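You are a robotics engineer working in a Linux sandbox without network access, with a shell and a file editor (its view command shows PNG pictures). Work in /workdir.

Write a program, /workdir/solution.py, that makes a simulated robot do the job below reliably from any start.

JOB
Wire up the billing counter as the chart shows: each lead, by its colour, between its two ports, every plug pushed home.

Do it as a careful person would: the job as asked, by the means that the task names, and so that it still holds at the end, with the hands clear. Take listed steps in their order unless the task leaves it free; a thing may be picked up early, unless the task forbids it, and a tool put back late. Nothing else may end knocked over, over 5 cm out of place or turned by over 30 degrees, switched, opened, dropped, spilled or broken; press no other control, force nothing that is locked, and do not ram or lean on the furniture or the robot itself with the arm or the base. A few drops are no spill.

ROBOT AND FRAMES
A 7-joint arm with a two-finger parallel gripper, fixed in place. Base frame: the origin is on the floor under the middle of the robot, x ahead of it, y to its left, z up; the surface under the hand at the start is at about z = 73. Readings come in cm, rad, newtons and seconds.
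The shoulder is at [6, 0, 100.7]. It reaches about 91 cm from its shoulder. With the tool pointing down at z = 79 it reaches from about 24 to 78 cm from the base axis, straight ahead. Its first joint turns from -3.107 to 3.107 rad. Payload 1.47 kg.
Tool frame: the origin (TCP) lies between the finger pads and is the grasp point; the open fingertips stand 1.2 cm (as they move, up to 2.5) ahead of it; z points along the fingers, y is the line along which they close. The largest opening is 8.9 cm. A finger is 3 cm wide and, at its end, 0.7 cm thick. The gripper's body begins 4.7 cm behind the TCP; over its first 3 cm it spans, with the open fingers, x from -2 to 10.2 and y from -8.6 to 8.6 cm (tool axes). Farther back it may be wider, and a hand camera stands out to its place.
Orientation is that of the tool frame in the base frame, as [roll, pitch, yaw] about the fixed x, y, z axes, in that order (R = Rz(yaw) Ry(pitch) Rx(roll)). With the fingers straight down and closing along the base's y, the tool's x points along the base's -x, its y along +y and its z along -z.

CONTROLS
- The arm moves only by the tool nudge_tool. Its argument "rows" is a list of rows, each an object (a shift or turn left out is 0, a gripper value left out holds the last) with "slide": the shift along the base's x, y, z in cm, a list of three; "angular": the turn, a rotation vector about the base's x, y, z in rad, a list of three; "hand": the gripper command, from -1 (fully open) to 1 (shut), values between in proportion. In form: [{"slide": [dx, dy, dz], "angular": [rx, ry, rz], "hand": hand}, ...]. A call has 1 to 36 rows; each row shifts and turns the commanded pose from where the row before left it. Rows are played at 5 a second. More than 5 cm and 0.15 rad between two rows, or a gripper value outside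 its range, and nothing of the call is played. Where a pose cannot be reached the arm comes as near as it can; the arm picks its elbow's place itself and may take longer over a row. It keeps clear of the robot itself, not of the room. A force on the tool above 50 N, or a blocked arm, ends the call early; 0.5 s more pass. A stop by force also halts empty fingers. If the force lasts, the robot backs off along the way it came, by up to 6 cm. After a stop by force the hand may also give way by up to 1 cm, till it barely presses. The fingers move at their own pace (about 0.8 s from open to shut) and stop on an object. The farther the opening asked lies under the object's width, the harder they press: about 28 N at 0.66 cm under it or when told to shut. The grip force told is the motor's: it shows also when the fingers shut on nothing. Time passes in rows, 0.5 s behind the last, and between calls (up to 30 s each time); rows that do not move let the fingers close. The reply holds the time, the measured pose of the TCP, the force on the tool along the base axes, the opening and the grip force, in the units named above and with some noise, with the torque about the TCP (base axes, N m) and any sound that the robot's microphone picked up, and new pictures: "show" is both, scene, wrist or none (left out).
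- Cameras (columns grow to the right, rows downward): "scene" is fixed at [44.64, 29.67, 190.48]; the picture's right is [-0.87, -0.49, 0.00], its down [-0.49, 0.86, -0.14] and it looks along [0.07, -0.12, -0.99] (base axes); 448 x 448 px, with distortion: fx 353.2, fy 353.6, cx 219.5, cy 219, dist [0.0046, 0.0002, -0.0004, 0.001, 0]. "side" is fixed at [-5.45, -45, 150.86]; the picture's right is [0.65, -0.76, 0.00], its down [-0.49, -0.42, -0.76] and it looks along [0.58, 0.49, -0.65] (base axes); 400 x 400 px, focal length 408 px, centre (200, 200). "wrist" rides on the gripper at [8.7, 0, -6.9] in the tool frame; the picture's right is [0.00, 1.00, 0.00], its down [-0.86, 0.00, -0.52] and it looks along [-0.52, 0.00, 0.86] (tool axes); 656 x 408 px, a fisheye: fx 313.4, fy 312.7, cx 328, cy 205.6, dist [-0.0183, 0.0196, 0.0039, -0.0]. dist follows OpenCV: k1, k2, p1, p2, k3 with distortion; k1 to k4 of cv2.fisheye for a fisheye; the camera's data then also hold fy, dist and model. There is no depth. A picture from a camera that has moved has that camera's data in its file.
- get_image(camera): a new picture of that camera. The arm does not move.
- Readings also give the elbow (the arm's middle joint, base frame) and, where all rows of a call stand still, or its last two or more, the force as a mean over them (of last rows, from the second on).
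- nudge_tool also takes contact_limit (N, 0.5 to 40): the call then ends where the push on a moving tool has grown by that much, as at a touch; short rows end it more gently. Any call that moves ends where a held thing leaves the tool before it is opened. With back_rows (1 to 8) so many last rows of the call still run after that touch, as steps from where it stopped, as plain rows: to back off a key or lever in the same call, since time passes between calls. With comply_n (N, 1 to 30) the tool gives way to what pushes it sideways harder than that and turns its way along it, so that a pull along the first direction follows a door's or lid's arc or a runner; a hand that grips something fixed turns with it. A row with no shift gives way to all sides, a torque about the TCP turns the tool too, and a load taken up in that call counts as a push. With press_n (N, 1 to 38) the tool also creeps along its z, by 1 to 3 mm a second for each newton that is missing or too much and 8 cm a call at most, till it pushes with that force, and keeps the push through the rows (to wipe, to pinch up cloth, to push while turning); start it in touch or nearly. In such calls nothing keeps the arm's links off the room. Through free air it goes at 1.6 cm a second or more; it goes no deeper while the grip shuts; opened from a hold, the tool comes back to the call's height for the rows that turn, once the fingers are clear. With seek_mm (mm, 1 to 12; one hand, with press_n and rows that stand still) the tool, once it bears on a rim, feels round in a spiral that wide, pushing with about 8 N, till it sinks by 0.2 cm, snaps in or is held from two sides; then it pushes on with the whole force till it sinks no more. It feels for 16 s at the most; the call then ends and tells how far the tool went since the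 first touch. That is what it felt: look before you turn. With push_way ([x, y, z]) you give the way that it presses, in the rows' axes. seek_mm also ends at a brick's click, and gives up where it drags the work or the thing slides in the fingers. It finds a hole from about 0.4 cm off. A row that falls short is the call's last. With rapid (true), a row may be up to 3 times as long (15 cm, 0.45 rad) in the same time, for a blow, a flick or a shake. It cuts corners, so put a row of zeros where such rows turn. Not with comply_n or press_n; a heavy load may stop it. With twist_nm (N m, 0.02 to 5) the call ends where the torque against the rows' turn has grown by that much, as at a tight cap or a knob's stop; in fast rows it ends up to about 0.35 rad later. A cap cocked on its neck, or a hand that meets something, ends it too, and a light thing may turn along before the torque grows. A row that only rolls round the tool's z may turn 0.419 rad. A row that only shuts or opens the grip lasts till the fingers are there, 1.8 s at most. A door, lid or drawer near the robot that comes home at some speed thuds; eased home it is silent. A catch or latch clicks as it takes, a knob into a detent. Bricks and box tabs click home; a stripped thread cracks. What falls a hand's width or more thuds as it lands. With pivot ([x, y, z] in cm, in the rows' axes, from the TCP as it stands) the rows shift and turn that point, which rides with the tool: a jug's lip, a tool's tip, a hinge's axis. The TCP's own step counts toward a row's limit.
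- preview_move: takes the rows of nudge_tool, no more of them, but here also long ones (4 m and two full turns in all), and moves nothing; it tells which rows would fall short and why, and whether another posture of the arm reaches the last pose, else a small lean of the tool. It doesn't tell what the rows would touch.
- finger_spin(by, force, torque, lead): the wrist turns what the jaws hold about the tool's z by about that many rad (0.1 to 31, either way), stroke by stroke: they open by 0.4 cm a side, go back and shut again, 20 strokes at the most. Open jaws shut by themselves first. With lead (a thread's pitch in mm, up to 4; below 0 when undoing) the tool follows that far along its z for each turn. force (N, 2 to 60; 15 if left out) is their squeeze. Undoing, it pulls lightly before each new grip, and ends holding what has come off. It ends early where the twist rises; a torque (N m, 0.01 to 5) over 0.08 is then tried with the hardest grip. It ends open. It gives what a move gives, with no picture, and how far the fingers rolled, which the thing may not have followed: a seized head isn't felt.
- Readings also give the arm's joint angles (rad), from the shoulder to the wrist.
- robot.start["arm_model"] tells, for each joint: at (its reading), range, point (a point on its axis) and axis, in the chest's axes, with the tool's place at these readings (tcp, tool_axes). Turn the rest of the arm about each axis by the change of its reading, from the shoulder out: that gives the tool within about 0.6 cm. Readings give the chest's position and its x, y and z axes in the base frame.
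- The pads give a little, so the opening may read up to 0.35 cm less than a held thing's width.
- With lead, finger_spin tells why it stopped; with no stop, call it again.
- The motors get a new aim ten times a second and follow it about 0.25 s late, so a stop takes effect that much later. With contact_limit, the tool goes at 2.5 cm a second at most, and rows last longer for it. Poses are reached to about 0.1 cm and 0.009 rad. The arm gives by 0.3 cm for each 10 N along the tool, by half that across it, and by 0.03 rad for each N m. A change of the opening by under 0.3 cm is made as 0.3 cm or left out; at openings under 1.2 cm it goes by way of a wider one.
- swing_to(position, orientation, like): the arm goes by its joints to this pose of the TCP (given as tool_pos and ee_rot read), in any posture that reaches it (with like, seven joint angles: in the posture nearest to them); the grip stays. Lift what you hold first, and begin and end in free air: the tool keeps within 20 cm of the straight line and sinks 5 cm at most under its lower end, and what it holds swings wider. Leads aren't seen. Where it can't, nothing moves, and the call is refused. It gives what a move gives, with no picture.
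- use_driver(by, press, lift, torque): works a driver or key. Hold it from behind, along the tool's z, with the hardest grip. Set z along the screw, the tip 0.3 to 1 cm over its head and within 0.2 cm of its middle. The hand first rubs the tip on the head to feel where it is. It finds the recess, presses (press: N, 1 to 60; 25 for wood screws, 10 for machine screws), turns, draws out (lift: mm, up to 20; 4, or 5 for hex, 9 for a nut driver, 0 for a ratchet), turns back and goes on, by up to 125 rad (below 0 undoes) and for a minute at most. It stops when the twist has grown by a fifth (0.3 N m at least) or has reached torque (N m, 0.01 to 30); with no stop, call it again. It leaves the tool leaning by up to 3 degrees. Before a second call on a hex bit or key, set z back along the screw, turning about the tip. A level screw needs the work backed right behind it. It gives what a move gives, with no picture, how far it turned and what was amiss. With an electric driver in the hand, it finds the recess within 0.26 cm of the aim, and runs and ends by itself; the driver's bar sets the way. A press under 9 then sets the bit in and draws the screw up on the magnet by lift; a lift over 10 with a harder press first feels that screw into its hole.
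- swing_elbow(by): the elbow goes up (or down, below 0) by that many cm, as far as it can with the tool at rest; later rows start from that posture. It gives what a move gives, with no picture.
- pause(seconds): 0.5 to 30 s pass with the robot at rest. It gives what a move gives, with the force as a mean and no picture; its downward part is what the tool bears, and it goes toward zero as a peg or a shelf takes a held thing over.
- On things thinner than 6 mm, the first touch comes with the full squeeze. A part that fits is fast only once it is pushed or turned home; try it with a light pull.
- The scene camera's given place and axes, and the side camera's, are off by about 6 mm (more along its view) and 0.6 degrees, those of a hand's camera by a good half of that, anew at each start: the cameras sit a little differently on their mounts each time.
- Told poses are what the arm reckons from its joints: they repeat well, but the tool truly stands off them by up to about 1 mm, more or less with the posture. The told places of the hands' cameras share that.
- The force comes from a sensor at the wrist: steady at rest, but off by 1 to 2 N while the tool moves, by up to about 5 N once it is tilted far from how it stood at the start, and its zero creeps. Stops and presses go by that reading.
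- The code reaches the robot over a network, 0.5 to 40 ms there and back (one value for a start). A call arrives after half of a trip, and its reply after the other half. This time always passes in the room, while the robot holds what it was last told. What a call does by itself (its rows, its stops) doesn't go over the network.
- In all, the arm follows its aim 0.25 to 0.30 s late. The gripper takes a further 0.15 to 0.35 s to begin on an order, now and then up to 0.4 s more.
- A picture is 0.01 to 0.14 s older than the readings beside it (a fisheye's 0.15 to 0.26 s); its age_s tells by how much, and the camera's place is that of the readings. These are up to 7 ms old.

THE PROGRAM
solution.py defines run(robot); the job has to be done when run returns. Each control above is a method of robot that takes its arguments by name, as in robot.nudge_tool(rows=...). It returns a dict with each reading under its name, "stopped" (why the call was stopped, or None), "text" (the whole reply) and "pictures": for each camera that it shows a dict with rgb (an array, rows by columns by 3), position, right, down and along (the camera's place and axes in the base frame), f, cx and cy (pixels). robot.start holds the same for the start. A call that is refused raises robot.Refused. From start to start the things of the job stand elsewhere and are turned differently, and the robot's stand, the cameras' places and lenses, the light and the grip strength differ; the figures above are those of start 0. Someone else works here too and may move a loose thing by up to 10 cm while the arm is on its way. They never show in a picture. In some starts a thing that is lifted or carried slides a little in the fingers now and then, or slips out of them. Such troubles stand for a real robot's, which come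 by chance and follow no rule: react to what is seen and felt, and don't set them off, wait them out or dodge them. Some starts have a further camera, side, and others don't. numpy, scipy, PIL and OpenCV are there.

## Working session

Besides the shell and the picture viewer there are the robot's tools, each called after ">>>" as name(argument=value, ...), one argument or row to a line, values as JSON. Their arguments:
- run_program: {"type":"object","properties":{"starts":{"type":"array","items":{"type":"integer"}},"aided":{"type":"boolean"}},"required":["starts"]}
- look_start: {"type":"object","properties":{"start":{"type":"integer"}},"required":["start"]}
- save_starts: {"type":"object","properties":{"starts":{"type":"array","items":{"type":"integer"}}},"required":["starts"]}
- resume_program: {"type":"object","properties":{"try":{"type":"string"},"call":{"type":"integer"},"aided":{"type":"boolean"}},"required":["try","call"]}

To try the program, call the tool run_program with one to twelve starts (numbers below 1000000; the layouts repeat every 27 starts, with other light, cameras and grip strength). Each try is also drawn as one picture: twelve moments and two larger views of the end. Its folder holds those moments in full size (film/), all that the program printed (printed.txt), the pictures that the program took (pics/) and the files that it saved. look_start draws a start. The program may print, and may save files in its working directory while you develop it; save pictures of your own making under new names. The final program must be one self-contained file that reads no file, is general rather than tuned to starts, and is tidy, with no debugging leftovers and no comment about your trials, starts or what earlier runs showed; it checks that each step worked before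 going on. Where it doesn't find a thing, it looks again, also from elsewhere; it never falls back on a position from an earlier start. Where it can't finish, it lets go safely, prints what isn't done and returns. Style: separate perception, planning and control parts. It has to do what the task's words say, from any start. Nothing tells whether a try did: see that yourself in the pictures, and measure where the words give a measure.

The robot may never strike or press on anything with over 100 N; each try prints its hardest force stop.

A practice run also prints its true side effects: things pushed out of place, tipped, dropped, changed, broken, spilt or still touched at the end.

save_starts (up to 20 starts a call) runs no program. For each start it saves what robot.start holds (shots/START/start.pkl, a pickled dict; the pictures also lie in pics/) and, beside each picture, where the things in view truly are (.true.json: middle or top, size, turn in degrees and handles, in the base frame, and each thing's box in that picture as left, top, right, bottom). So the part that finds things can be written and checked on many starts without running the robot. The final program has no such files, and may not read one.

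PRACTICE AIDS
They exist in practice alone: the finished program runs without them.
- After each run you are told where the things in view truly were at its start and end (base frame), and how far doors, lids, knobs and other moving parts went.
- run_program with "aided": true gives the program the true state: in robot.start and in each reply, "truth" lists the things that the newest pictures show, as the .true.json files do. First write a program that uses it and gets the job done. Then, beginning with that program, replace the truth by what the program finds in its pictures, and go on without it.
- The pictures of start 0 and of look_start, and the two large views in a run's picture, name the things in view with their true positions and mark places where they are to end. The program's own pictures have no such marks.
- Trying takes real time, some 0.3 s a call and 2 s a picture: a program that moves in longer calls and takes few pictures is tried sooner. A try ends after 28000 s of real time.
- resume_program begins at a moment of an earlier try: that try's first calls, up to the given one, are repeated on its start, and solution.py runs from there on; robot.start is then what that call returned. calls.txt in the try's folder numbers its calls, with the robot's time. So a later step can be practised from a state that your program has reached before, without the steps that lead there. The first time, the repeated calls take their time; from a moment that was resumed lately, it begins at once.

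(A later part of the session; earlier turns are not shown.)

```bash
cd /workdir; cat src/3_planning.py
```

```text
# =============================================================================
# Planning: postures, viewpoints, grasps and the order of the work
# =============================================================================

TRAVEL_HEIGHT = 16.0


class Kinematics:
    """The arm's model, used to choose between its postures before it moves."""

    def __init__(self, start):
        model = start["arm_model"]
        chest = Pose(np.array(start["chest position"]), np.array(start["chest axes"]).T)
        self.zero, self.limits = np.array(model["at"]), np.array(model["range"])
        self.points = chest.place(model["point"])
        self.directions = np.array(model["axis"]) @ chest.axes.T
        self.tool = chest.then(Pose(np.array(model["tcp"]), np.array(model["tool_axes"]).T))
        self.shoulder = self.points[1]

    def forward(self, joints):
        """The tool's pose, and how each joint shifts it (in units of 30 cm) and turns it."""
        link, points, directions = Pose(np.zeros(3), np.eye(3)), [], []
        for point, direction, angle in zip(self.points, self.directions, joints - self.zero):
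            points.append(link.place(point))
            directions.append(link.axes @ direction)
            rotation = turn(direction * angle)
            link = link.then(Pose(point - rotation @ point, rotation))
        tool = link.then(self.tool)
        return tool, np.hstack([np.cross(directions, tool.position - points) / 30, directions]).T

    def solve(self, pose, joints):
        """Joint angles near the given ones that reach a pose, or None."""
        low, high = self.limits[:, 0] + 0.03, self.limits[:, 1] - 0.03
        low[3] = 0.7
        for _ in range(25):
            tool, jacobian = self.forward(joints)
            shift, rotation = tool.gap_to(pose)
            error = np.concatenate([shift / 30, rotation])
            if np.linalg.norm(error) < 3e-3:
                return joints
            free = np.ones(7, bool)
            for _ in range(2):
                usable = jacobian * free
                step = usable.T @ np.linalg.solve(usable @ usable.T + 1e-4 * np.eye(6), error)
                free &= ~(((joints <= low) & (step < 0)) | ((joints >= high) & (step > 0)))
            joints = np.clip(joints + step * min(1.0, 0.4 / np.abs(step).max()), low, high)
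        return None

    def bearing(self, pose):
        return heading_of(pose.position - self.shoulder)

    def twist(self, pose):
        """How far the hand is turned to the right of the arm's bearing.

        With no twist the last joint is just beyond either end of its range, so the arm has two
        postures: side 1 for twists above zero, and side -1 for those below.
        """
        return wrap(self.bearing(pose) - heading_of(pose.axes[:, 1]) + math.pi / 2)

    def wind(self, pose, side):
        """How far the last joint is from its end stop in a side's posture; below zero the elbow has to help."""
        return (side * self.twist(pose) + 1.5) % (2 * math.pi) - 1.5

    def can_wind(self, pose, side):
        """Whether the last joint gets to a pose with the help of the elbow, which the robot's body may hem in."""
        radius = np.linalg.norm((pose.position - self.shoulder)[:2])
        elbow = np.interp(radius, (52, 70), (0.58, 0.33)) if side * self.bearing(pose) > -0.5 else 0.22
        return -elbow < self.wind(pose, side) < 3.5

    def posture(self, pose, side):
        """The plain, elbow-up joint angles for a pose, or None if it is out of reach."""
        last = side * max(self.wind(pose, side) - math.pi, -3.0)
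        return self.solve(pose, np.array([self.bearing(pose), 0.3, 0.0, 1.9, 0.0, 0.8, last]))

    def reaches(self, pose):
        return self.posture(pose, 1 if self.twist(pose) > 0 else -1) is not None

    def upright_way(self, joints):
        """Postures with the upper arm upright, by which an elbow that has swung far round gets back with the hand high."""
        upright = np.array([joints[0], 0.0, joints[2], 1.8, 0.0, 1.35, joints[6]])
        return [upright, upright + joints[2] * np.array([1, 0, -1, 0, 0, 0, 0])]

    def for_side(self, pose, side):
        """The pose, turned just enough to suit a side."""
        lack = max(0.0, 0.15 - self.wind(pose, side))
        return Pose(pose.position, turn(-side * lack * UP) @ pose.axes)


def hub_pose(row, shoulder, lateral):
    """A pose high above the counter where the hand can turn freely."""
    into, left, _ = row.to_row(shoulder)
    return row.tool_pose([max(-22.0, min(into + 34, -16.0)), np.clip(lateral, left - 45, left + 45), 24.0])


def survey_pose(row, lateral, number, side):
    """Viewpoints along the row; they differ in turn, which reveals how the camera is mounted."""
    height, tilt, heading, roll = ((15.5, 0.3, -0.12, 0.0), (17.5, 0.15, -0.4, 0.0),
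                                   (10.0, 0.22, -0.1, 0.25), (15.5, 0.35, 0.25, -0.15))[number % 4]
    return row.tool_pose([-7.5, lateral, height], tilt, side * heading, side * roll)


def chart_pose(row, lateral):
    return row.tool_pose([-17.0, lateral, 45.0], 0.65)


def inspection_pose(row, lateral):
    return row.tool_pose([-5.5, lateral, TRAVEL_HEIGHT + 1.5], 0.4)


# --- leads and their order -------------------------------------------------------

@dataclass(eq=False)
class Socket:
    """A port that the chart gives a colour, with the plug as it is to sit in it.

    held is the pose in the tool frame of the plug that was last brought to it, and seen_out how far
    out that plug seemed to stand just after it had snapped in.
    """
    port: Port
    home: Plug
    lateral: float
    height: float
    seated: bool = False
    checked: bool = False
    held: Pose = None
    seen_out: float = 0.0

    def plug_pose(self, out):
        """The pose of a plug that is lined up with the port and stands some way out of it."""
        return self.home.pose.shifted(-out * self.home.pose.axes[:, 0])


@dataclass(eq=False)
class Lead:
    """A lead with its two sockets, the left one first, and its loose plugs as they were last seen.

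    loop holds points of the counter where its cord will lie once it is plugged in, and clearings counts the
    tries to take other plugs from there.  tries and grasps tell what was tried since one of its plugs went home.
    """
    colour: str
    kind: Kind
    sockets: list
    loop: np.ndarray
    loose: list = field(default_factory=list)
    clearings: int = 0
    tries: int = 0
    grasps: list = field(default_factory=list)

    @property
    def empty(self):
        return [socket for socket in self.sockets if not socket.seated]

    @property
    def anchors(self):
        """Where the cord leaves the plugs that are seated."""
        return [socket.plug_pose(BODY_LENGTH / 2 + BOOT_LENGTH).position for socket in self.sockets if socket.seated]

    def would_cover(self, plug):
        """Whether the lead, once it is plugged in, will keep the fingers from a plug."""
        homes = [socket.home.pose.position for socket in self.empty]
        return room_beside(plug.pose, self.loop) < 2.0 or room_beside(plug.pose, homes) < 4.5

    def resting_heading(self, plug, point):
        """How a plug will point if it is put down at a point: away from the middle of its springy cord."""
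        def from_middle(place):
            middle = plug.pose.place([-CORD_LENGTH / 2, 0, 0])[:2]
            for end in (self.anchors + [place]) * 5:
                middle = end[:2] + CORD_LENGTH / 2 * ahead(heading_of(middle - end[:2]))[:2]
            return heading_of(place[:2] - middle)

        kink = wrap(plug.heading - from_middle(plug.pose.position))
        return from_middle(point) + np.clip(0.7 * kink, -0.5, 0.5)

    def stretch(self, start, end):
        """By how much fingers that may be in the loop of the finished lead would overstretch it on a way."""
        before, after = (sum(np.linalg.norm(point - anchor) for anchor in self.anchors) for point in (start, end))
        return max(0.0, after - max(before, CORD_LENGTH - 6)) if not self.empty and before < CORD_LENGTH + 3 else 0.0

    def remember(self, plugs):
        """Note newly seen plugs, and keep old ones only for those that were not seen."""
        def apart(old):
            return min((np.linalg.norm(old.pose.position - new.pose.position) for new in plugs), default=0.0)

        self.loose = (plugs + sorted(self.loose, key=apart, reverse=True))[:len(self.empty)]

    def others(self, plug):
        """The loose plugs without the one that lies there."""
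        return sorted(self.loose, key=lambda each: np.linalg.norm(each.pose.position - plug.pose.position))[1:]

    def note_home(self, plug):
        """Note that the plug that lay there has gone into its socket."""
        self.loose, self.tries, self.grasps = self.others(plug), 0, []


@dataclass(frozen=True, eq=False)
class Move:
    """A loose plug with the socket that it is meant for, and any other lead whose loop it has to leave first."""
    lead: Lead
    plug: Plug
    socket: Socket
    yields_to: Lead = None


def loop_between(sockets, row):
    """Points of the counter on the arch that a cord makes between two sockets."""
    left, right = (socket.lateral for socket in sockets)
    part = (1 - np.cos(np.linspace(0, math.pi, 160))) / 2
    depth = math.sqrt(max((CORD_LENGTH / 2 - 2) ** 2 - (left - right) ** 2 / 4, 1.0))
    bulge = np.sin(math.pi * part).clip(0) ** np.interp(left - right, (8.0, 18.5, 31.0), (0.15, 0.68, 1.15))
    return row.to_base(np.column_stack([-4 - depth * bulge, left + (right - left) * part, 0 * part]))


def room_beside(pose, points, front=1.0, back=-2.0):
    """How far points of the counter are from a stretch of a pose's x axis: by default, a plug's place to grip."""
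    ends = pose.place([[front, 0, 0], [back, 0, 0]])[:, :2]
    return segment_distance(np.reshape(points, (-1, 3))[:, :2], *ends)[0].min(initial=100.0)


def match_chart(row, ports, chart):
    """The leads that the chart asks for, or an empty list if the ports don't match it."""
    ports = sorted(ports, key=lambda port: -row.to_row(port.centre)[1])
    tiers = {tuple(port for port in ports if abs(port.centre[2] - other.centre[2]) < 0.7) for other in ports}
    tiers = sorted(sorted(tiers, key=len)[-2:], key=lambda tier: -tier[0].centre[2])
    if [len(tier) for tier in tiers] != [len(tier) for tier in chart]:
        return []
    colours = {port: colour for pair in zip(tiers, chart) for port, colour in zip(*pair)}
    leads = []
    for colour in dict.fromkeys(colours.values()):
        ends = [port for port in ports if colours.get(port) == colour]
        kind = KINDS[np.prod([port.outlines for port in ends], 0).argmax()]
        homes = [Plug(colour, kind, Pose(port.centre - BODY_LENGTH / 2 * ahead(row.heading), row.axes)) for port in ends]
        sockets = [Socket(port, home, *row.to_row(port.centre)[1:]) for port, home in zip(ends, homes)]
        leads.append(Lead(colour, kind, sockets, loop_between(sockets, row)))
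    return leads


def foreign_plugs(lead, leads):
    return [(other, plug) for other in leads if other is not lead and other.empty for plug in other.loose]


def plugs_in_the_way(lead, leads):
    """The loose plugs of other leads on which the loop of a lead would come down, each with its lead."""
    return [(other, plug) for other, plug in foreign_plugs(lead, leads) if lead.would_cover(plug)]


def covering_risk(lead, leads):
    """Roughly how many loose plugs of other leads the loop of a lead will lie on or fence in."""
    fence = np.float32(lead.loop[:, :2])
    return sum(max(lead.would_cover(plug), np.clip(2.5 - room_beside(plug.pose, lead.loop), 0, 1))
               + 0.4 * (cv2.pointPolygonTest(fence, plug.pose.place([-2, 0, 0])[:2].tolist(), False) > 0)
               for _, plug in foreign_plugs(lead, leads))


def overhangs(lead, leads):
    """How many empty sockets of other leads will have a plug of this one right above the hand that fills them."""
    return sum(abs(upper.lateral - lower.lateral) < 7.5 and upper.height > lower.height + 3
               for upper in lead.sockets for other in leads if other is not lead for lower in other.empty)


def next_lead(leads):
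    """The lead to work on: one that is half done, else the one that will hinder least; hard ones wait their turn."""
    return min((lead for lead in leads if lead.empty), default=None, key=lambda lead: (
        lead.tries // 3, len(lead.empty), covering_risk(lead, leads) + overhangs(lead, leads)))


def draping_cost(move, lateral, row):
    """The cost of taking a plug to a place along the row, if that drapes its cord over the lead's other plug."""
    here = row.to_row(move.plug.pose.position)[1]
    others = [row.to_row(each.pose.position)[1] for each in move.lead.others(move.plug)]
    return sum(np.clip(12 - 2 * np.sign(here - other) * (lateral - other), 0, 20) for other in others)


def pairing_cost(move, row):
    """The cost of taking a plug to a socket first, if that crosses the lead."""
    here, to_left = row.to_row(move.plug.pose.position)[1], move.socket is move.lead.sockets[0]
    crossed = any((here > row.to_row(each.pose.position)[1]) != to_left for each in move.lead.others(move.plug))
    return 16 * crossed + draping_cost(move, move.socket.lateral, row)


# --- grasps and carrying -------------------------------------------------------------

TILTS = (0.25, 0.34, 0.43, 0.52)
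CORRIDOR = -8.0
STANDOFF = 2.7
HOVER = 6.0


@dataclass(frozen=True, eq=False)
class Entry:
    """A level spot where the fingers come down, and how wide they are open then."""
    spot: Pose
    opening: float

    def crowding(self, clutter, margin):
        """How much of the clutter, in square cm as seen from above, lies between the fingers or within a margin."""
        reach = FINGER_HALF_WIDTH + 0.15
        return area_within(clutter, self.spot, -reach, reach, self.opening / 2 + margin)


@dataclass(frozen=True, eq=False)
class Grasp:
    """Where and how wide to grip.  Only a direct grasp is fit to push the plug into its port.

    With a detour, the fingers come down elsewhere, open, and slide to the plug, pushing cords out of their way.
    """
    spot: Pose
    tool: Pose
    opening: float
    width: float
    direct: bool
    cost: float
    side: int = 0
    detour: Entry = None

    @property
    def on_cord(self):
        return self.width < 1.0

    @property
    def entry(self):
        return self.detour or Entry(self.spot, self.opening)

    @property
    def entry_tool(self):
        return self.tool.shifted((self.entry.spot.position - self.spot.position) * [1, 1, 0])

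    def shifted(self, by):
        return replace(self, spot=self.spot.shifted(by), tool=self.tool.shifted(by))


def area_within(clutter, spot, back, front, half_width):
    """How much of the clutter, in square cm as seen from above, lies in a rectangle along a level spot's x."""
    local = spot.local(clutter)
    inside = (local[:, 0] > back) & (local[:, 0] < front) & (np.abs(local[:, 1]) < half_width)
< truncated lines 337-341 >
... costs."""
    level = plug.flat.pose
    places = [(level.place([forward, 0, 0]), opening) for forward, opening in
              ((1.2, plug.kind.width + 0.9), (2.2, plug.kind.width + 0.9), (3.2, 2.2), (3.5 + plug.kind.nose, 0.0))]
    for place, opening in places + [(spot.position, 1.2) for spot in cord[2:8:2]]:
        entry, (forward, across, _) = Entry(Pose(place, level.axes), opening), level.local(place)
        lane = (1.0, forward + FINGER_HALF_WIDTH) if forward > 0 else (forward, 2.5)
        if abs(across) < 0.8 and max(entry.crowding(clutter, 0.35), area_within(clutter, level, *lane, 0.5)) < 0.15:
            yield entry, 1.5 + 0.3 * abs(forward) + 2 * entry.crowding(clutter, 0.9)


def grasp_at(spot, table_z, tilt, width, spare, direct, cost):
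    """A grasp with the middle of the fingertips over a level spot, along its x, and just clear of the counter."""
    axes = tool_axes(heading_of(spot.axes[:, 0]), tilt)
    tip = np.array([*spot.position[:2], table_z + min(0.15, width / 6) + FINGER_HALF_WIDTH * math.sin(tilt)])
    return Grasp(spot, Pose(tip - axes[:, 2] * fingertip_depth(width), axes), width + spare, width, direct, cost)


def body_grasps(plug, table_z, best_tilt=TILTS[0]):
    """Grasps on a lying plug's body, from behind or from the front."""
    level, width = Pose(plug.pose.position, level_axes(plug.heading)), plug.kind.width
    for spare, narrow in ((1.6, 0.0), (0.9, 0.6)):
        for back, tilt in itertools.product((0.6, 1.0, 1.4), TILTS):
            spot = level.shifted(-(back - (tilt - TILTS[0])) * level.axes[:, 0])
            grasp = grasp_at(spot, table_z, tilt, width, spare, True, narrow + back + 0.75 + 3 * abs(tilt - best_tilt))
            yield grasp
            yield replace(grasp, direct=False, cost=grasp.cost + 4.5)
        for back, tilt, flip in itertools.product((-1.8, -0.9, 0.0, 0.9, 2.0), (0.0, 0.25, 0.5), (0.0, math.pi)):
            spot = Pose(level.place([-back, 0, 0]), level_axes(plug.heading + flip))
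            yield grasp_at(spot, table_z, tilt, width, spare, False, 6 + narrow + abs(back) + abs(tilt - 0.2) + flip)


def cord_grasps(cord, table_z, loops):
    """Grasps on a plug's cord, best near the plug and where it can be drawn back without meeting other loops."""
    for (index, spot), tilt in itertools.product(list(enumerate(cord))[3:28:2], (0.0, 0.2)):
        fenced = room_beside(spot, loops, 0.0, -7.0) < 1.0
        yield grasp_at(spot, table_z, tilt, 2 * CORD_RADIUS, 1.2, False, 11 + 0.15 * index + tilt + 4 * fenced)


def centred(held):
    """A plug's pose in the tool frame once the pads have squared it up between them."""
    forward = held.axes[:, 0] * [1, 0, 1]
    forward /= np.linalg.norm(forward)
    left = np.array([0.0, 1.0, 0.0])
    return Pose(held.position * [1, 0, 1], np.column_stack([forward, left, np.cross(forward, left)]))


class Planner:
    """Chooses grasps and ways that the arm can reach and that keep the hand off the devices."""

    def __init__(self, model, row, leads):
        self.model, self.row, self.leads = model, row, leads
        self.sockets = [socket for lead in leads for socket in lead.sockets]

    def seated_plugs(self):
        return [socket.home for socket in self.sockets if socket.seated]

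    def finished_loops(self):
        return [lead.loop for lead in self.leads if not lead.empty]

    def clearance(self, tool, gap, rise=0.0):
        """How far the hand stays from the devices and the seated plugs, also on a way up by rise."""
        hand = tool.place(hand_points(gap))
        room = -self.row.to_row(hand)[:, 0].max()
        for plug in self.seated_plugs():
            local = plug.pose.local(hand) + [BOOT_LENGTH / 2, 0, 0]
            local[:, 2] -= np.clip(local[:, 2], -rise, 0)
            half = np.array([BODY_LENGTH + BOOT_LENGTH, plug.kind.width, plug.kind.height]) / 2
            room = min(room, (np.abs(local) - half).max(1).min())
        return room

    def suits(self, tool, side):
        return self.model.can_wind(tool, side) and self.model.posture(tool, side) is not None

    def strain(self, tools):
        """By how much the last joint falls short of some poses on the side that suits them best, and that side."""
        winds = {side: [self.model.wind(tool, side) for tool in tools] for side in (1, -1)}
        return min((max(0.1 - min(each), max(each) - math.pi), side) for side, each in winds.items())

    @staticmethod
    def poses_for(grasp, move):
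        """The poses of the tool that a grasp has to allow."""
        pushing = move.socket.plug_pose(-0.3).then(move.plug.flat.pose.inverse()).then(grasp.tool)
        return [grasp.tool, grasp.entry_tool.shifted(UP * HOVER)] + [pushing] * grasp.direct

    def with_side(self, grasp, move):
        """The grasp with its side and the cost of the strain on it."""
        strain, side = self.strain(self.poses_for(grasp, move))
        return replace(grasp, side=side, cost=grasp.cost + 2 * max(0.0, strain) + 8 * max(0.0, strain - 0.35))

    def allows(self, grasp, move):
        held = grasp.tool.inverse().then(move.plug.flat.pose)
        return (all(self.clearance(tool, grasp.opening, 15.0) > 0.35 for tool in (grasp.tool, grasp.entry_tool))
                and (not grasp.direct or self.can_push(move.socket, held, 0.25))
                and all(self.suits(tool, grasp.side) for tool in self.poses_for(grasp, move)))

    def grasp_options(self, move, cord, clutter):
        """The grasps on a lying plug and its cord, each with the cost of the clutter that it has to deal with."""
        table_z, failures = self.row.table_z, sum(old.direct for old in move.lead.grasps)
        on_body = body_grasps(move.plug, table_z, TILTS[2 if failures % 2 else 0]) if move.plug.fit else []
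        ways_in = list(detours(move.plug, cord, clutter))
        for grasp in itertools.chain(on_body, cord_grasps(cord, table_z, self.finished_loops())):
            crowded, nearby = grasp.entry.crowding(clutter, 0.35) > 0.15, grasp.entry.crowding(clutter, 0.9)
            if not (grasp.direct and crowded):
                yield replace(grasp, cost=grasp.cost + 18 * crowded + 4 * nearby)
            if grasp.direct and nearby > 0.15:
                yield from (replace(grasp, detour=entry, cost=grasp.cost + cost + 0.5 * nearby) for entry, cost in ways_in)

    def choose_grasp(self, move, cord, clutter):
        """The cheapest grasp for a move that is within reach and has not been tried in vain, or None."""
        grasps = []
        for grasp in self.grasp_options(move, cord, clutter):
            repeats = sum(old.direct == grasp.direct and np.linalg.norm(old.spot.position - grasp.spot.position) < 1.2
                          for old in move.lead.grasps)
            if not (grasp.direct and move.yields_to):
                grasps.append(self.with_side(replace(grasp, cost=grasp.cost + 6 * repeats), move))
        return next((grasp for grasp in sorted(grasps, key=lambda grasp: grasp.cost) if self.allows(grasp, move)), None)

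    def within_reach(self, pose):
        """The pose, drawn in towards the shoulder as far as the arm needs."""
        for _ in range(20):
            if self.model.reaches(pose):
                break
            pose = pose.shifted(-1.5 * ahead(self.model.bearing(pose)))
        return pose

    def way_over(self, start, goal, side):
        """Poses that take the empty hand over the cords to above a goal, turning it the way its side allows.

        A turn that needs the elbow's help comes last, when the arm is stretched and swings out without jamming.
        """
        ends = []
        for pose in (start, goal):
            into, left, height = self.row.to_row(pose.position)
            away = max(0.0, 3.0 - self.clearance(pose, FULL_GAP))
            ends.append(self.within_reach(Pose(self.row.to_base([into - away, left, max(height, TRAVEL_HEIGHT)]), pose.axes)))
        change = side * (self.model.wind(ends[0], side) - self.model.wind(ends[1], side))
        if abs(change) > 1.0:
            into, left, height = self.row.to_row(ends[1].position)
            place = self.row.to_base([min(into, -14.0), left, height])
            ends[1:1] = [self.within_reach(Pose(place, axes)) for axes in (turn(UP * change / 2) @ start.axes, goal.axes)]
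        return [self.model.for_side(pose, side) for pose in ends]

    def can_push(self, socket, held, margin=0.1):
        """Whether a plug that is held like this can be pushed all the way home."""
        tool = socket.plug_pose(0.0).then(held.inverse())
        return self.clearance(tool, socket.home.kind.width) > margin and self.model.reaches(tool)

    def pushing_hold(self, socket, held):
        """The hold by which to push a plug home, or None.  If its nose is tipped up, the port may level it a little."""
        tip = np.array([BODY_LENGTH / 2 + socket.home.kind.nose, 0, 0])
        holds = (held.then(Pose(tip - axes @ tip, axes)) for axes in (level_axes(0.0, -slant) for slant in (0, 0.08, 0.16)))
        return next((hold for hold in holds if self.can_push(socket, hold)), None)

    def carrying_way(self, start, socket):
        """Poses that take a plug up, along the row above the cords, and before a socket."""
        goal = socket.plug_pose(socket.home.kind.nose + STANDOFF)
        begin, end = self.row.to_row(start.position), self.row.to_row(goal.position)
        low, high = sorted((begin[1], end[1]))
        height = 1.5 + max(each.height for each in self.sockets
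                           if each is socket or (each.seated and low - 8 < each.lateral < high + 8))
        return [start.shifted(UP * 2.0),
                Pose(self.row.to_base([min(begin[0], CORRIDOR), begin[1], height]), start.axes),
                Pose(self.row.to_base([CORRIDOR, end[1], height]), goal.axes), goal]

    def shifting_way(self, grasp, tool):
        """Poses of the tool that take a plug to above another place: on its cord it is dragged, else it is carried."""
        if grasp.on_cord:
            return [grasp.tool.shifted(UP), tool.shifted(UP)]
        height = UP * (10.0 if np.linalg.norm(tool.position - grasp.tool.position) > 7.0 else 3.0)
        drawn = grasp.tool.shifted(UP * 2.0 - 1.5 * ahead(self.row.heading))
        return [drawn, drawn.shifted(height - UP * 2.0), tool.shifted(height), tool.shifted(UP * 3.0)]

    def resting_plugs(self, move, grasp):
        """The ways in which a plug might come to lie, without passing the lead's other plug or tautening its cord."""
        plug, lead, laterals = move.plug, move.lead, [socket.lateral for socket in self.sockets]
        chord = plug.pose.position - grasp.spot.position
        veer, deepest = 1.4 if np.linalg.norm(chord) < 5.2 else 0.8, -28.0 if grasp.on_cord else -22.0
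        for into, left in itertools.product(np.arange(deepest, -6.5), np.arange(min(laterals) - 8, max(laterals) + 6)):
            point = self.row.to_base([into, left, 0.0])
            back = (plug.pose.position - point) * [1, 1, 0]
            passes = any(other.pose.local(point)[1] * other.pose.local(plug.pose.position)[1] < -1.0
                         for other in lead.others(plug))
            taut = any(np.linalg.norm(point - anchor) > 0.75 * CORD_LENGTH for anchor in lead.anchors)
            if 2.5 < np.linalg.norm(back) < 20 and not passes and not taut:
                if not grasp.on_cord:
                    yield lying(plug.colour, plug.kind, point, lead.resting_heading(plug, point), self.row.table_z)
                elif abs(wrap(heading_of(back) - heading_of(chord))) < veer:
                    yield lying(plug.colour, plug.kind, point, heading_of(back), self.row.table_z)

    def resting_cost(self, move, grasp, resting, obstacles):
        """The cost of laying a plug down near things and loops, with its cord on plugs, or by dragging other cords."""
        def cramp(points, needed=3.4, **stretch):
            return max(0.0, needed - room_beside(resting.pose, points, **stretch)) ** 2

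        shift = (resting.pose.position - move.plug.pose.position) * [1, 1, 0]
        drags = room_beside(move.plug.pose, obstacles, -1.5, -4.0) < 0.6 and shift @ move.plug.pose.axes[:, 0] < 1.0
        cost = (0.25 * np.linalg.norm(shift) + 6 * cramp(obstacles, front=2.0) + 10 * drags
                + 2 * cramp([plug.pose.position for _, plug in foreign_plugs(move.lead, self.leads)], 3.0, back=-12.0)
                + 5 * sum(np.linalg.norm(old.spot.position - resting.pose.position) < 3 for old in move.lead.grasps)
                + 0.5 * draping_cost(move, self.row.to_row(resting.pose.position)[1], self.row))
        for lead in self.leads:
            weight = 6.0 if lead is move.yields_to else 3.0 if not lead.empty else 1.5 * bool(move.yields_to)
            cost += weight * (lead is not move.lead) * cramp(lead.loop)
            cost += 3 * lead.stretch(grasp.spot.position, grasp.spot.position + shift)
        return cost

    def laying_pose(self, move, grasp, resting):
        """The tool's pose that puts a plug down as it is to rest, or None.

        A plug that is held by its body is turned on towards the row, as it springs back.
        """
        start = move.plug.pose.position
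        heading = heading_of(start - grasp.spot.position) if grasp.on_cord else move.plug.heading
        extra = 0.0 if grasp.on_cord else np.clip(wrap(self.row.heading - resting.heading), -0.35, 0.35)
        held = Pose(start, level_axes(heading)).inverse().then(grasp.tool)
        for part in (1.0, 0.5, 0.0):
            axes = level_axes(heading + part * wrap(resting.heading + extra - heading))
            tool = Pose(np.array([*resting.pose.position[:2], start[2]]), axes).then(held)
            if self.clearance(tool, grasp.opening, 15.0) > 1.0 and self.suits(tool, grasp.side):
                return tool
        return None

    def free_spot(self, move, grasp, obstacles):
        """The tool's pose for putting a plug down where it lies clear and, if that can be, ready for its socket."""
        places = []
        for resting in self.resting_plugs(move, grasp):
            then = replace(move, plug=resting)
            regrasp = self.with_side(next(body_grasps(resting, self.row.table_z)), then)
            places.append((regrasp.cost + self.resting_cost(move, grasp, resting, obstacles), regrasp, then))
        places = [(cost + 12 * (not self.allows(regrasp, then)), then.plug)
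                  for cost, regrasp, then in sorted(places, key=lambda place: place[0])[:120]]
        for _, resting in sorted(places, key=lambda place: place[0]):
            if tool := self.laying_pose(move, grasp, resting):
                dbg("  aside to", self.row.to_row(resting.pose.position)[:2], round(wrap(resting.heading - self.row.heading), 2), "cost", round(_, 1), "turn", round(wrap(heading_of(tool.axes[:, 1]) - heading_of(grasp.tool.axes[:, 1])), 2))  # DBG
                return tool
        raise Trouble("there was no room to put a plug down")
```

```bash
cd /workdir; cat src/4_control.py
```

```text
# =============================================================================
# Control: moving, looking, gripping and pushing
# =============================================================================

MAX_ROWS = 36
SETTLING_ROWS = [{}] * 3


def hand_value(gap):
    return float(np.clip(1 - 2 * gap / FULL_GAP, -1, 1))


def tool_pose_of(reply):
    return Pose(np.array(reply["tool_pos"], float), Rotation.from_euler("xyz", reply["ee_rot"]).as_matrix())


def rows_for(start, path):
    steps = (before.gap_to(after) for before, after in zip([start] + path, path))
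    return [{"slide": shift.tolist(), "angular": rotation.tolist()} for shift, rotation in steps]


class Arm:
    """The robot's controls together with its latest readings."""

    def __init__(self, robot):
        self.robot, self.reply = robot, robot.start
        self.model = Kinematics(robot.start)
        self.mount, self.idle_force = np.zeros(6), np.zeros(3)

    @property
    def pose(self):
        return tool_pose_of(self.reply)

    @property
    def gap(self):
        return self.reply["finger_gap"]

    @property
    def force(self):
        return np.array(self.reply["force"], float)

    @property
    def pull(self):
        """The force on the hand, less what the sensor read at the latest viewpoint."""
        return self.force - self.idle_force

    @property
    def holding(self):
        return self.reply["grasp_force"] > 5 and self.gap > 0.12

    @property
    def joints(self):
        return np.array(self.reply["joint angles"], float)

    @property
    def side(self):
        return 1 if self.joints[6] < 0 else -1

    @property
    def swivelled(self):
        """Whether the elbow has swung far out to help the last joint."""
        return abs(self.joints[2]) > 0.9

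    @property
    def snapped(self):
        return any(line.startswith("heard:") and "snap" in line for line in self.reply["text"].splitlines())

    def view(self):
        """The hand camera's picture that came with the latest reply."""
        return View.of(self.reply["pictures"]["wrist"], self.pose, self.gap).mounted(self.mount)

    def call(self, control, **arguments):
        try:
            self.reply = control(**arguments)
        except self.robot.Refused as refusal:
            raise Trouble(f"the robot refused a move ({refusal})") from refusal

    def play(self, rows, **options):
        self.call(self.robot.nudge_tool, rows=rows, **options)
        dbg("   play", len(rows), options, self.state())  # DBG

    def state(self):  # DBG
        return f"t{self.reply['time_s']} p{self.pose.position} q{self.joints} F{self.force} g{self.gap} {(self.reply['stopped'] or '')[:70]} {self.reply['text'].split('chest axes')[1].split(chr(10))[1:] or ''}"  # DBG

    def go(self, *poses, step=4.5, gap=None, limit=None, look=False):
        """Move through poses.  False if something is in the way; Trouble if they are out of reach."""
        for way in (poses, poses[-1:]):
            rows = rows_for(self.pose, along(self.pose, way, step)) + SETTLING_ROWS * look
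            if gap is not None:
                rows[0]["hand"] = hand_value(gap)
            for first in range(0, len(rows), MAX_ROWS):
                options = {"contact_limit": limit} if limit else {}
                if look and first + MAX_ROWS >= len(rows):
                    options["show"] = "wrist"
                self.play(rows[first:first + MAX_ROWS], **options)
                if self.reply["stopped"]:
                    return False
            shift, rotation = self.pose.gap_to(poses[-1])
            if np.linalg.norm(shift) < 0.5 and np.linalg.norm(rotation) < 0.05:
                return True
            if np.linalg.norm(shift) > 3.0:
                break
        raise Trouble("a pose was out of the arm's reach")

    def look(self, *poses, gap=None, limit=None):
        """The hand camera's view, at rest, from the last of the poses."""
        if not self.go(*poses or [self.pose], gap=gap, limit=limit, look=True):
            raise Trouble("the hand met something on its way to a viewpoint")
        self.idle_force = self.force
        return self.view()

    def swing_to(self, pose, like):
        self.call(self.robot.swing_to, position=pose.position.tolist(), like=like.tolist(),
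                  orientation=Rotation.from_matrix(pose.axes).as_euler("xyz").tolist())
        dbg("   swing", self.state())  # DBG
        if self.reply["stopped"]:
            raise Trouble("the arm was stopped while it swung round")

    def swing(self, pose, side):
        """Go to a pose in free air by the joints, and end in the plain posture of a side."""
        pose = self.model.for_side(pose, side)
        like = self.model.posture(pose, side)
        if like is None:
            raise Trouble("a pose was out of the arm's reach")
        try:
            self.swing_to(pose, like)
        except Trouble:
            dbg("NOTE upright")  # DBG
            for joints in self.model.upright_way(self.joints):
                self.swing_to(self.model.forward(joints)[0], joints)
            self.swing_to(pose, like)

    def settle(self, pose):
        """Work off what is left between the tool and a pose nearby."""
        for _ in range(3):
            shift, rotation = self.pose.gap_to(pose)
            if np.abs(shift).max() < 0.06 and np.linalg.norm(rotation) < 0.012:
                return
            self.play([{"slide": (0.6 * shift).tolist(), "angular": (0.6 * rotation).tolist()}, {}])

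    def set_gap(self, gap):
        self.play([{"hand": hand_value(gap)}])

    def press(self, way, force, axes, tip):
        """Push a held tip along a way, giving way sideways but keeping the tool's axes.  True if it snaps."""
        rotation = self.pose.gap_to(Pose(self.pose.position, axes))[1]
        self.play([{"slide": (0.01 * way).tolist(), "angular": (rotation / 8).tolist()}] * 8, press_n=force,
                  push_way=way.tolist(), comply_n=2, pivot=(self.pose.axes @ tip).tolist())
        return self.snapped

    def seek(self, way, width):
        """Feel round for an opening with a light push.  True if the held tip has sunk into one."""
        self.play([{}] * 8, press_n=14, push_way=way.tolist(), seek_mm=width)
        return "it sank" in (self.reply["stopped"] or "")
```

```bash
cd /workdir; cat src/5_job.py
```

```text
# =============================================================================
# The job
# =============================================================================

PUSHES = (20.0, 26.0, 32.0, 38.0)
ARM_GIVE = 0.21
CATCH_OUT = 0.72
CORD_PULL = 5.0
MAX_TRIES = 12
MAX_CLEARINGS = 3
MAX_ROUNDS = 4


class Job:
    """Surveys the counter, then takes each plug to its port and checks it."""

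    def __init__(self, robot):
        self.robot, self.arm = robot, Arm(robot)
        self.row = self.planner = None
        self.leads = []
        self.trail = []  # the poses by which the thing in the fingers was brought from the counter

    # --- getting about ---------------------------------------------------------

    def lateral_of(self, point):
        return self.row.to_row(point)[1]

    def give_way(self):
        """Follow a cord that pulls at the hand until it is slack."""
        for _ in range(4):
            pull = self.arm.pull * [1, 1, 0]
            goal = self.arm.pose.shifted(2.0 * ahead(heading_of(pull)))
            if np.linalg.norm(pull) < 1.2 or self.planner.clearance(goal, self.arm.gap) < 1.5:
                return
            self.arm.go(goal, step=1.0, limit=CORD_PULL)

    def travel(self, *poses, gap=None):
        """Take the empty hand through poses, giving way to any cord that holds it."""
        for pose in poses:
            for _ in range(8):
                if self.arm.go(pose, gap=gap, limit=CORD_PULL):
                    break
                dbg("NOTE hooked", self.arm.pull.round())  # DBG
                self.give_way()
                if self.row.to_row(self.arm.pose.position)[2] > TRAVEL_HEIGHT - 2:
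                    gap = FULL_GAP
            else:
                raise Trouble("a cord holds the hand")

    def lift_clear(self):
        """Lift the empty hand out of the cords."""
        lift = self.row.table_z + TRAVEL_HEIGHT - self.arm.pose.position[2]
        if lift > 1.0:
            goal = self.planner.within_reach(self.arm.pose.shifted(UP * lift))
            try:
                self.travel(goal)
            except Trouble:
                self.travel(self.arm.model.for_side(goal.shifted(-3 * ahead(self.row.heading)), self.arm.side))

    def rise(self):
        """Leave the counter and the devices for the nearest hub; the fingers open wide, so that cords slide off."""
        self.lift_clear()
        here = self.arm.pose
        hub = hub_pose(self.row, self.arm.model.shoulder, self.lateral_of(here.position))
        upright = Pose(hub.position, tool_axes(heading_of(here.axes[:, 1]) - math.pi / 2, 0.0))
        if np.linalg.norm(hub.position - here.position) > 0.5:
            self.travel(self.arm.model.for_side(upright, self.arm.side), gap=FULL_GAP)

    def to_hub(self, lateral, side):
        self.rise()
        self.arm.swing(hub_pose(self.row, self.arm.model.shoulder, lateral), side)

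    # --- the survey --------------------------------------------------------------

    def locate_row(self):
        """Find the row of devices, if need be by turning to look elsewhere."""
        views = [self.arm.view(), View.of(self.robot.start["pictures"]["scene"])]
        shoulder = self.arm.model.shoulder
        for bearing in (0.4, -0.4, 1.0, -1.0, None):
            found = find_row(views, shoulder)
            if found:
                return found[0]
            if bearing is not None:
                self.arm.swing(Pose(shoulder + 32 * ahead(bearing) + 10 * UP, tool_axes(bearing, 0.0)), self.arm.side)
                views.append(self.arm.look())
        raise Trouble("the row of devices was not found")

    def walk_along(self, side, first, beyond):
        """Close views of the fronts, from near the arm's middle to past the last label on one side."""
        centre = self.lateral_of(self.arm.model.shoulder)
        self.to_hub(centre + 18 * side, side)
        views, outermost = [], first + 14
        for number in range(12):
            distance = first + 7 * number
            poses = (survey_pose(self.row, centre + side * distance, each, side) for each in (number, 3))
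            pose = next(filter(self.arm.model.reaches, poses), None)
            if pose is None or distance > outermost + beyond:
                break
            if self.arm.swivelled:
                self.to_hub(centre + side * max(distance, 18), side)
            views.append(self.arm.look(pose, gap=FULL_GAP))
            labels = [side * (self.lateral_of(anchor) - centre) for _, anchor in find_labels(views[-1], self.row)]
            outermost = max([outermost] + labels)
        return views

    def look_at_chart(self, middle):
        for offset in (0, 8, -8, 16, -16):
            pose = chart_pose(self.row, middle + offset)
            self.to_hub(middle + offset, self.arm.side)
            chart = read_chart(self.arm.look(self.arm.model.for_side(pose, self.arm.side)), self.row)
            if chart:
                return chart
        raise Trouble("the chart could not be read")

    def survey_once(self, views, first, beyond):
        """Add the views of a walk to either side, and match the ports that all views show with the chart."""
        self.arm.mount = np.zeros(6)
        for side in (self.arm.side, -self.arm.side):
            views += self.walk_along(side, first, beyond)
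        self.row, ports, self.arm.mount = survey_ports(views, self.row)
        laterals = [self.lateral_of(port.centre) for port in ports]
        self.leads = match_chart(self.row, ports, self.look_at_chart((min(laterals) + max(laterals)) / 2))
        dbg("survey", round(self.row.heading, 3), round(self.row.distance, 2), self.arm.mount, len(views), len(ports), [s.kind.name[:3] for s in self.leads])  # DBG

    def survey(self):
        """Find the ports and give each its colour from the chart."""
        self.row, views = self.locate_row(), []
        self.planner = Planner(self.arm.model, self.row, [])
        for first, beyond in ((3.5, 16.0), (7.0, 23.0), (5.0, 23.0)):
            self.attempt(self.survey_once, views, first, beyond)
            if self.leads:
                self.planner = Planner(self.arm.model, self.row, self.leads)
                return
        raise Trouble("the ports that were found do not match the chart")

    # --- finding and taking a plug -------------------------------------------------

    def loose_plugs(self, colours, lead):
        return find_plugs(colours, self.row, lead.colour, lead.kind, self.planner.seated_plugs())[:len(lead.empty)]

    def overview(self, lateral):
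        """Look down on the counter and note where the loose plugs lie."""
        self.to_hub(lateral, 1 if lateral > self.lateral_of(self.arm.model.shoulder) else -1)
        colours = Colours(self.arm.look(gap=FULL_GAP))
        found = {lead: self.loose_plugs(colours, lead) for lead in self.leads if lead.empty}
        for lead, plugs in found.items():
            lead.remember(plugs)
        return colours, found

    def search(self, lead):
        """Find a lead's loose plugs, and return the view from above that shows them."""
        start = np.mean([self.lateral_of(plug.pose.position) for plug in lead.loose]
                        or [socket.lateral for socket in lead.sockets]) + 3.0 * (lead.tries % 3 - 1)
        best = [], None
        for number, offset in enumerate((0, 7, -12, 18, -24, 30, -36)):
            colours, found = self.overview(start + offset)
            best = max(best, (found[lead], colours), key=lambda option: len(option[0]))
            if len(best[0]) == len(lead.empty) or (best[0] and number >= 2):
                lead.loose = best[0]
                return best[1]
        raise Trouble(f"no loose {lead.colour} plug was found")

    def plan_grasp(self, move, views):
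        plug = move.plug
        cord = max((trace_cord(colours, plug, self.row.table_z) for colours in reversed(views)), key=len)
        clutter = find_clutter(views, plug, cord, self.row.table_z)
        grasp = self.planner.choose_grasp(move, cord, clutter)
        dbg("  plug", self.row.to_row(plug.pose.position)[:2], round(wrap(plug.heading - self.row.heading), 2), round(plug.fit, 2), "cord", len(cord), "->", round(move.socket.lateral), grasp and f"{'direct' if grasp.direct else 'ASIDE'} cost {grasp.cost:.1f} at {plug.pose.local(grasp.spot.position)[0]:.1f} w{grasp.width} o{grasp.opening:.1f} side {grasp.side} tilt {math.acos(-grasp.tool.axes[2, 2]):.2f}" + (f" DETOUR{plug.pose.local(grasp.entry.spot.position)[0]:.1f}" if grasp.detour else ""), "k", keep("plug", views[-1].view, plug, grasp, clutter))  # DBG
        return grasp

    def choose_move(self, moves, overview):
        """The best of some moves, with its grasp."""
        options = [(grasp.cost + pairing_cost(move, self.row), move, grasp) for move in moves
                   if (grasp := self.plan_grasp(move, [overview]))]
        if not options:
            raise Trouble("no plug of the lead can be reached")
        return min(options, key=lambda option: option[0])[1:]

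    def hover(self, grasp):
        """Go over the place of a grasp, and look."""
        goal = grasp.tool.shifted(UP * HOVER)
        if grasp.side != self.arm.side:
            self.to_hub(self.lateral_of(goal.position), grasp.side)
        shift, rotation = self.arm.pose.gap_to(goal)
        if np.linalg.norm(shift) > 4.0 or np.linalg.norm(rotation) > 0.5:
            self.lift_clear()
            self.travel(*self.planner.way_over(self.arm.pose, goal, grasp.side), gap=max(grasp.opening, 3.5))
        return Colours(self.arm.look(goal, limit=CORD_PULL))

    def refit(self, plug, grasp, colours):
        """A plug as a close view shows it; its fit is zero if too little of it shows to grip its body."""
        seen = fit_lying(colours, plug, self.row.table_z, trust=0.25)
        if seen.fit > (0.55 if np.linalg.norm(seen.pose.position - plug.pose.position) < 1.5 else 0.72):
            return seen
        if not grasp.on_cord and Window(colours, plug).shown(plug) < 0.15:
            raise Trouble(f"the {plug.colour} plug was not where it had been seen")
        return replace(plug, fit=0.0)

    def approach(self, move, grasp, overview):
        """Go over a plug, and correct its pose and the grasp by what close views show."""
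        views = [overview, self.hover(grasp)]
        for _ in range(3):
            move = replace(move, plug=self.refit(move.plug, grasp, views[-1]))
            planned, grasp = grasp, self.plan_grasp(move, views)
            if grasp is None:
                raise Trouble(f"the {move.plug.colour} plug can't be reached")
            shift, rotation = planned.tool.gap_to(grasp.tool)
            if grasp.side == self.arm.side and np.linalg.norm(shift) < 2.5 and np.linalg.norm(rotation) < 0.4:
                break
            views.append(self.hover(grasp))
        if not grasp.on_cord:
            return move, grasp
        offset = cord_offset(views[-1], move.plug.colour, grasp.spot)
        if offset is None:
            raise Trouble(f"the {move.plug.colour} cord was not where it had been seen")
        return move, grasp.shifted(offset)

    def prepare(self, moves, overview):
        """Choose a move and get the hand over its plug; the grasp is noted as tried, even if that fails."""
        move, grasp = self.choose_move(moves, overview)
        try:
            move, grasp = self.approach(move, grasp, overview)
        finally:
            move.lead.grasps.append(grasp)
        return move, grasp

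    def grip(self, grasp):
        """Lower the fingers round a plug or its cord and shut them."""
        self.trail = []
        entry = grasp.entry_tool.shifted(UP * max(0.0, fingertip_depth(grasp.entry.opening) - fingertip_depth(grasp.width)))
        if grasp.detour:
            self.arm.go(Pose(np.array([*entry.position[:2], self.arm.pose.position[2]]), entry.axes),
                        gap=grasp.entry.opening, limit=CORD_PULL)
        self.arm.go(entry.shifted(UP * 3.0), gap=grasp.entry.opening, limit=10)
        self.arm.go(entry, step=0.6, limit=6)
        short = self.arm.pose.position[2] - entry.position[2]
        if short > 0.45:
            raise Trouble("the fingers came down on something")
        tool = grasp.tool.shifted(UP * (short + 0.08 if self.arm.reply["stopped"] else 0.0))
        if grasp.detour:
            self.arm.set_gap(grasp.opening)
            if not self.arm.go(tool.shifted(UP * 0.05), step=0.5, limit=CORD_PULL):
                raise Trouble("the fingers could not slide to the plug")
            keep("slid", self.arm.look())  # DBG
        self.arm.settle(tool)
        self.arm.set_gap(0.0)
        if abs(self.arm.gap - grasp.width) > (0.14 if grasp.direct else 0.7) or self.arm.gap < 0.12:
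            raise Trouble("the fingers did not close on the plug as planned")

    def carry(self, tools):
        """Take what the fingers hold through some poses of the tool, without tearing at a cord."""
        width = self.arm.gap
        for tool in [*map(self.planner.within_reach, tools[:-1]), *tools[-1:]]:
            for _ in range(12):
                arrived = self.arm.go(tool, step=2.0, limit=CORD_PULL + 1)
                if self.arm.gap < width - 0.25:
                    raise Trouble("the plug slipped out of the fingers")
                if arrived or np.linalg.norm(self.arm.pull) > 3.0:
                    break
            if not arrived:
                dbg("NOTE pull", self.arm.pull.round())  # DBG
                raise Trouble("the lead caught on something")
            self.trail.append(tool)

    def lay_aside(self, move, grasp, overview):
        """Take a plug that can't stay or be used as it lies to a better place."""
        tool = self.planner.free_spot(move, grasp, find_obstacles(overview, self.row, move.plug))
        self.grip(grasp)
        self.carry(self.planner.shifting_way(grasp, tool))
        keep("aside", self.arm.look())  # DBG
        self.arm.go(tool.shifted(UP * 0.2), step=0.8, limit=5)
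        self.arm.set_gap(grasp.opening)
        self.arm.go(self.arm.pose.shifted(UP * 2.0), limit=CORD_PULL)
        self.arm.set_gap(grasp.opening + 1.8)

    def make_room(self, lead):
        """Take a plug of another lead from where the loop of this one is going to lie."""
        other, plug = plugs_in_the_way(lead, self.leads)[0]
        lateral = self.lateral_of(plug.pose.position)
        overview, found = self.overview(lateral)
        moves = [Move(other, plug, socket, yields_to=lead)
                 for plug, socket in itertools.product(found[other], other.empty) if lead.would_cover(plug)]
        if moves:
            self.lay_aside(*self.prepare(moves, overview), overview)
            self.overview(lateral)

    # --- plugging in -------------------------------------------------------------------

    def line_up(self, socket):
        """Look at the held plug and its port.  Corrects how the plug is held, and returns the port's offset."""
        nose, held = socket.home.kind.nose, socket.held
        view = self.arm.look(socket.plug_pose(nose + STANDOFF).then(held.inverse()), limit=10)
        plug = fit_held(Colours(view), replace(socket.home, pose=self.arm.pose.then(held)))
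        change = self.arm.pose.then(held).inverse().then(plug.pose)
        drop, pitch = change.place([BODY_LENGTH / 2 + nose, 0, 0])[2], math.asin(change.axes[2, 0])
        anchor, fit = locate_patch(view, self.row, socket.port.anchor, socket.port.patch, 0.5)
        dbg("  held", change.position[1:], f"drop {drop:.2f} pitch {pitch:.2f} fit {plug.fit:.2f} port", ((anchor - socket.port.anchor) @ self.row.axes)[1:], round(fit, 2), "k", keep("held", view, plug))  # DBG
        if plug.fit < 0.4 or abs(drop) > 1.1 or abs(pitch) > 0.4:
            raise Trouble("the plug sits badly between the fingers")
        if abs(drop) < 0.25 and abs(pitch) < 0.15:
            change = Pose(change.position * [0, 1, 0], np.eye(3))
        socket.held = held.then(change)
        return anchor - socket.port.anchor if fit > 0.5 else np.zeros(3)

    def offset_from_home(self, socket):
        """How far the held plug stands out of its port while it is pressed, and how far off the port's axis."""
        local = socket.home.pose.local(self.arm.pose.place(socket.held.position))
        dbg("  out", -local, self.arm.force, "seek" if "sank" in str(self.arm.reply["stopped"]) else "", "SNAP" * self.arm.snapped)  # DBG
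        return ARM_GIVE - local[0], math.hypot(*local[1:])

    def push_in(self, socket, seek, doubtful):
        """From just before the port, find its mouth and push harder and harder.  True if the plug snaps home.

        In the mouth, a light push brings a plug up to its catch, which leaves it out by CATCH_OUT.
        """
        forward, nose = ahead(self.row.heading), socket.home.kind.nose
        press = partial(self.arm.press, forward, axes=socket.home.pose.then(socket.held.inverse()).axes,
                        tip=socket.held.place([BODY_LENGTH / 2 + nose, 0, 0]))
        home, out = press(10.0), self.offset_from_home(socket)[0]
        if out > nose + 0.3 and not doubtful:
            socket.held = socket.held.shifted((out - nose) * socket.held.axes[:, 0])
        elif not home:
            sank = (doubtful or out > CATCH_OUT + 0.35) and self.arm.seek(forward, seek)
            home = self.arm.snapped
            for force in PUSHES:
                out, astray = self.offset_from_home(socket)
                if home or astray > 0.55 or (out > CATCH_OUT + 0.45 and not sank):
                    break
                home = press(force)
        self.offset_from_home(socket)  # DBG
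        press(1.0)
        return home

    def draw_out(self, socket):
        self.arm.go(self.arm.pose.shifted(-(socket.home.kind.nose + 0.8) * ahead(self.row.heading)), step=0.4)

    def insert(self, socket):
        """Bring the held plug's nose into its port and push it home."""
        for number, seek in enumerate((4, 4, 7)):
            offset = self.line_up(socket)
            hold = self.planner.pushing_hold(socket, socket.held)
            if hold is None:
                break
            socket.held = hold
            entry = socket.plug_pose(socket.home.kind.nose + 0.3).shifted(offset).then(socket.held.inverse())
            if self.arm.go(entry, step=0.5, limit=8):
                self.arm.settle(entry)
            if self.push_in(socket, seek, doubtful=number > 0):
                return
            self.draw_out(socket)
        raise Trouble(f"a {socket.home.colour} plug did not go into its port")

    def inspect(self, socket):
        """Look at a port from above: how far out its plug seems to stand, or None if none is in it."""
        self.lift_clear()
        for offset in (0.0, 4.0, -4.0):
            tool = self.planner.within_reach(inspection_pose(self.row, socket.lateral + offset))
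            self.travel(self.arm.model.for_side(tool, self.arm.side), gap=FULL_GAP)
            out, fit = fit_seated(Colours(self.arm.look()), socket.home)
            dbg("  seated", round(out, 2), round(fit, 2), socket.home.colour, round(socket.seen_out, 2), "k", keep("seated", self.arm.view(), socket.home))  # DBG
            if fit > 0.55 and out < socket.home.kind.nose + 0.2:
                return out
        return None

    def revisit(self, socket):
        side = 1 if socket.lateral > self.lateral_of(self.arm.model.shoulder) else -1
        if side != self.arm.side or abs(socket.lateral - self.lateral_of(self.arm.pose.position)) > 25:
            self.to_hub(socket.lateral, side)
        return self.inspect(socket)

    def plug_in(self, socket):
        """Push the held plug home, let go of it, and see that it stays."""
        self.insert(socket)
        self.arm.set_gap(socket.home.kind.width + 1.0)
        self.arm.go(self.arm.pose.shifted(-2.5 * self.arm.pose.axes[:, 2]), step=1.0, limit=CORD_PULL)
        out = self.inspect(socket)
        if out is None:
            raise Trouble(f"a {socket.home.colour} plug did not stay in its port")
        socket.seated, socket.seen_out = True, out

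    def connect(self, lead):
        """One try: take a loose plug and either plug it in or lay it ready for the next try."""
        for socket in lead.empty:
            if socket.held and (out := self.revisit(socket)) is not None:
                self.plug_in_again(socket, out)
                return
            socket.held = None
        overview = self.search(lead)
        move, grasp = self.prepare([Move(lead, *pair) for pair in itertools.product(lead.loose, lead.empty)], overview)
        if not grasp.direct:
            self.lay_aside(move, grasp, overview)
            return
        self.grip(grasp)
        start = move.plug.flat.pose
        held = centred(self.arm.pose.inverse().then(start))
        self.carry([pose.then(held.inverse()) for pose in self.planner.carrying_way(start, move.socket)])
        move.socket.held = held
        self.plug_in(move.socket)
        lead.note_home(move.plug)

    def plug_in_again(self, socket, out):
        """Take hold of a plug that is only part of the way in its port, and plug it in anew."""
        dbg("NOTE again")  # DBG
        tool, width = socket.plug_pose(out).then(socket.held.inverse()), socket.home.kind.width
        grasp = Grasp(tool, tool, width + 1.0, width, False, 0.0, self.planner.strain([tool])[1])
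        self.hover(grasp)
        self.grip(grasp)
        socket.seated = False
        self.draw_out(socket)
        self.plug_in(socket)

    def check(self, socket):
        """See whether a plug is still home, and mend it if it stands out."""
        out = self.revisit(socket)
        if out is None:
            socket.seated = False
        elif out > max(socket.seen_out, 0.0) + 0.3:
            self.plug_in_again(socket, out - socket.seen_out)
        else:
            socket.checked = True

    # --- the whole job -------------------------------------------------------------------

    def lower(self):
        """Put down what the fingers hold, clear of the devices."""
        into, left, height = self.row.to_row(self.arm.pose.position)
        if height > 4.5:
            self.arm.go(Pose(self.row.to_base([min(into, -9.0), left, height]), self.arm.pose.axes), limit=CORD_PULL)
            self.arm.go(self.arm.pose.shifted(-UP * (height - 3.1)), step=1.0, limit=CORD_PULL)

    def let_go(self):
        """Take whatever the fingers hold back to where it lay, or else down to the counter, and open them."""
        for step in (self.give_way, partial(self.carry, self.trail[::-1]), self.lower):
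            try:
                if self.arm.holding:
                    step()
            except Trouble as trouble:
                dbg("NOTE letgo", trouble)  # DBG
                print(f"While putting a plug down, {trouble}.")
        if self.arm.reply["grasp_force"] > 5:
            self.arm.set_gap(self.arm.gap + 1.2)

    def attempt(self, step, *arguments):
        """Do a step; if it goes wrong, say so and let go."""
        try:
            step(*arguments)
        except Trouble as trouble:
            dbg("TROUBLE", trouble)  # DBG
            print(f"Setback: {trouble}.")
            self.let_go()

    def wire(self):
        """Plug in all leads, and go over the plugs until one round finds them all home."""
        sockets = sorted(self.planner.sockets, key=lambda socket: -socket.lateral)
        for lateral in np.linspace(sockets[0].lateral, sockets[-1].lateral, 5)[1:-1][::self.arm.side]:
            self.attempt(self.overview, lateral)
        for _ in range(MAX_ROUNDS):
            while (lead := next_lead(self.leads)) and lead.tries < MAX_TRIES:
                keep_state(self)  # DBG
                if lead.clearings < MAX_CLEARINGS and plugs_in_the_way(lead, self.leads):
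                    lead.clearings += 1
                    dbg("socket", plugs_in_the_way(lead, self.leads)[0][0].colour.upper(), "for", lead.colour, self.arm.reply["time_s"])  # DBG
                    self.attempt(self.make_room, lead)
                else:
                    lead.tries += 1
                    dbg("socket", lead.colour, len(lead.empty), "try", lead.tries, self.arm.reply["time_s"])  # DBG
                    self.attempt(self.connect, lead)
            dbg("socket check")  # DBG
            for socket in sockets[::self.arm.side]:
                socket.checked = False
                if socket.seated:
                    self.attempt(self.check, socket)
            if all(socket.checked or lead.tries >= MAX_TRIES for lead in self.leads for socket in lead.sockets):
                return


def run(robot):
    job = Job(robot)
    try:
        job.survey()
    except Trouble as trouble:
        print(f"No lead is plugged in: {trouble}.")
        return
    job.wire()
    job.attempt(job.rise)
    missing = [f"{len(lead.empty)} {lead.colour}" for lead in job.leads if lead.empty]
    print("Plugs that are not home: " + ", ".join(missing) if missing else "All plugs are home.")
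```

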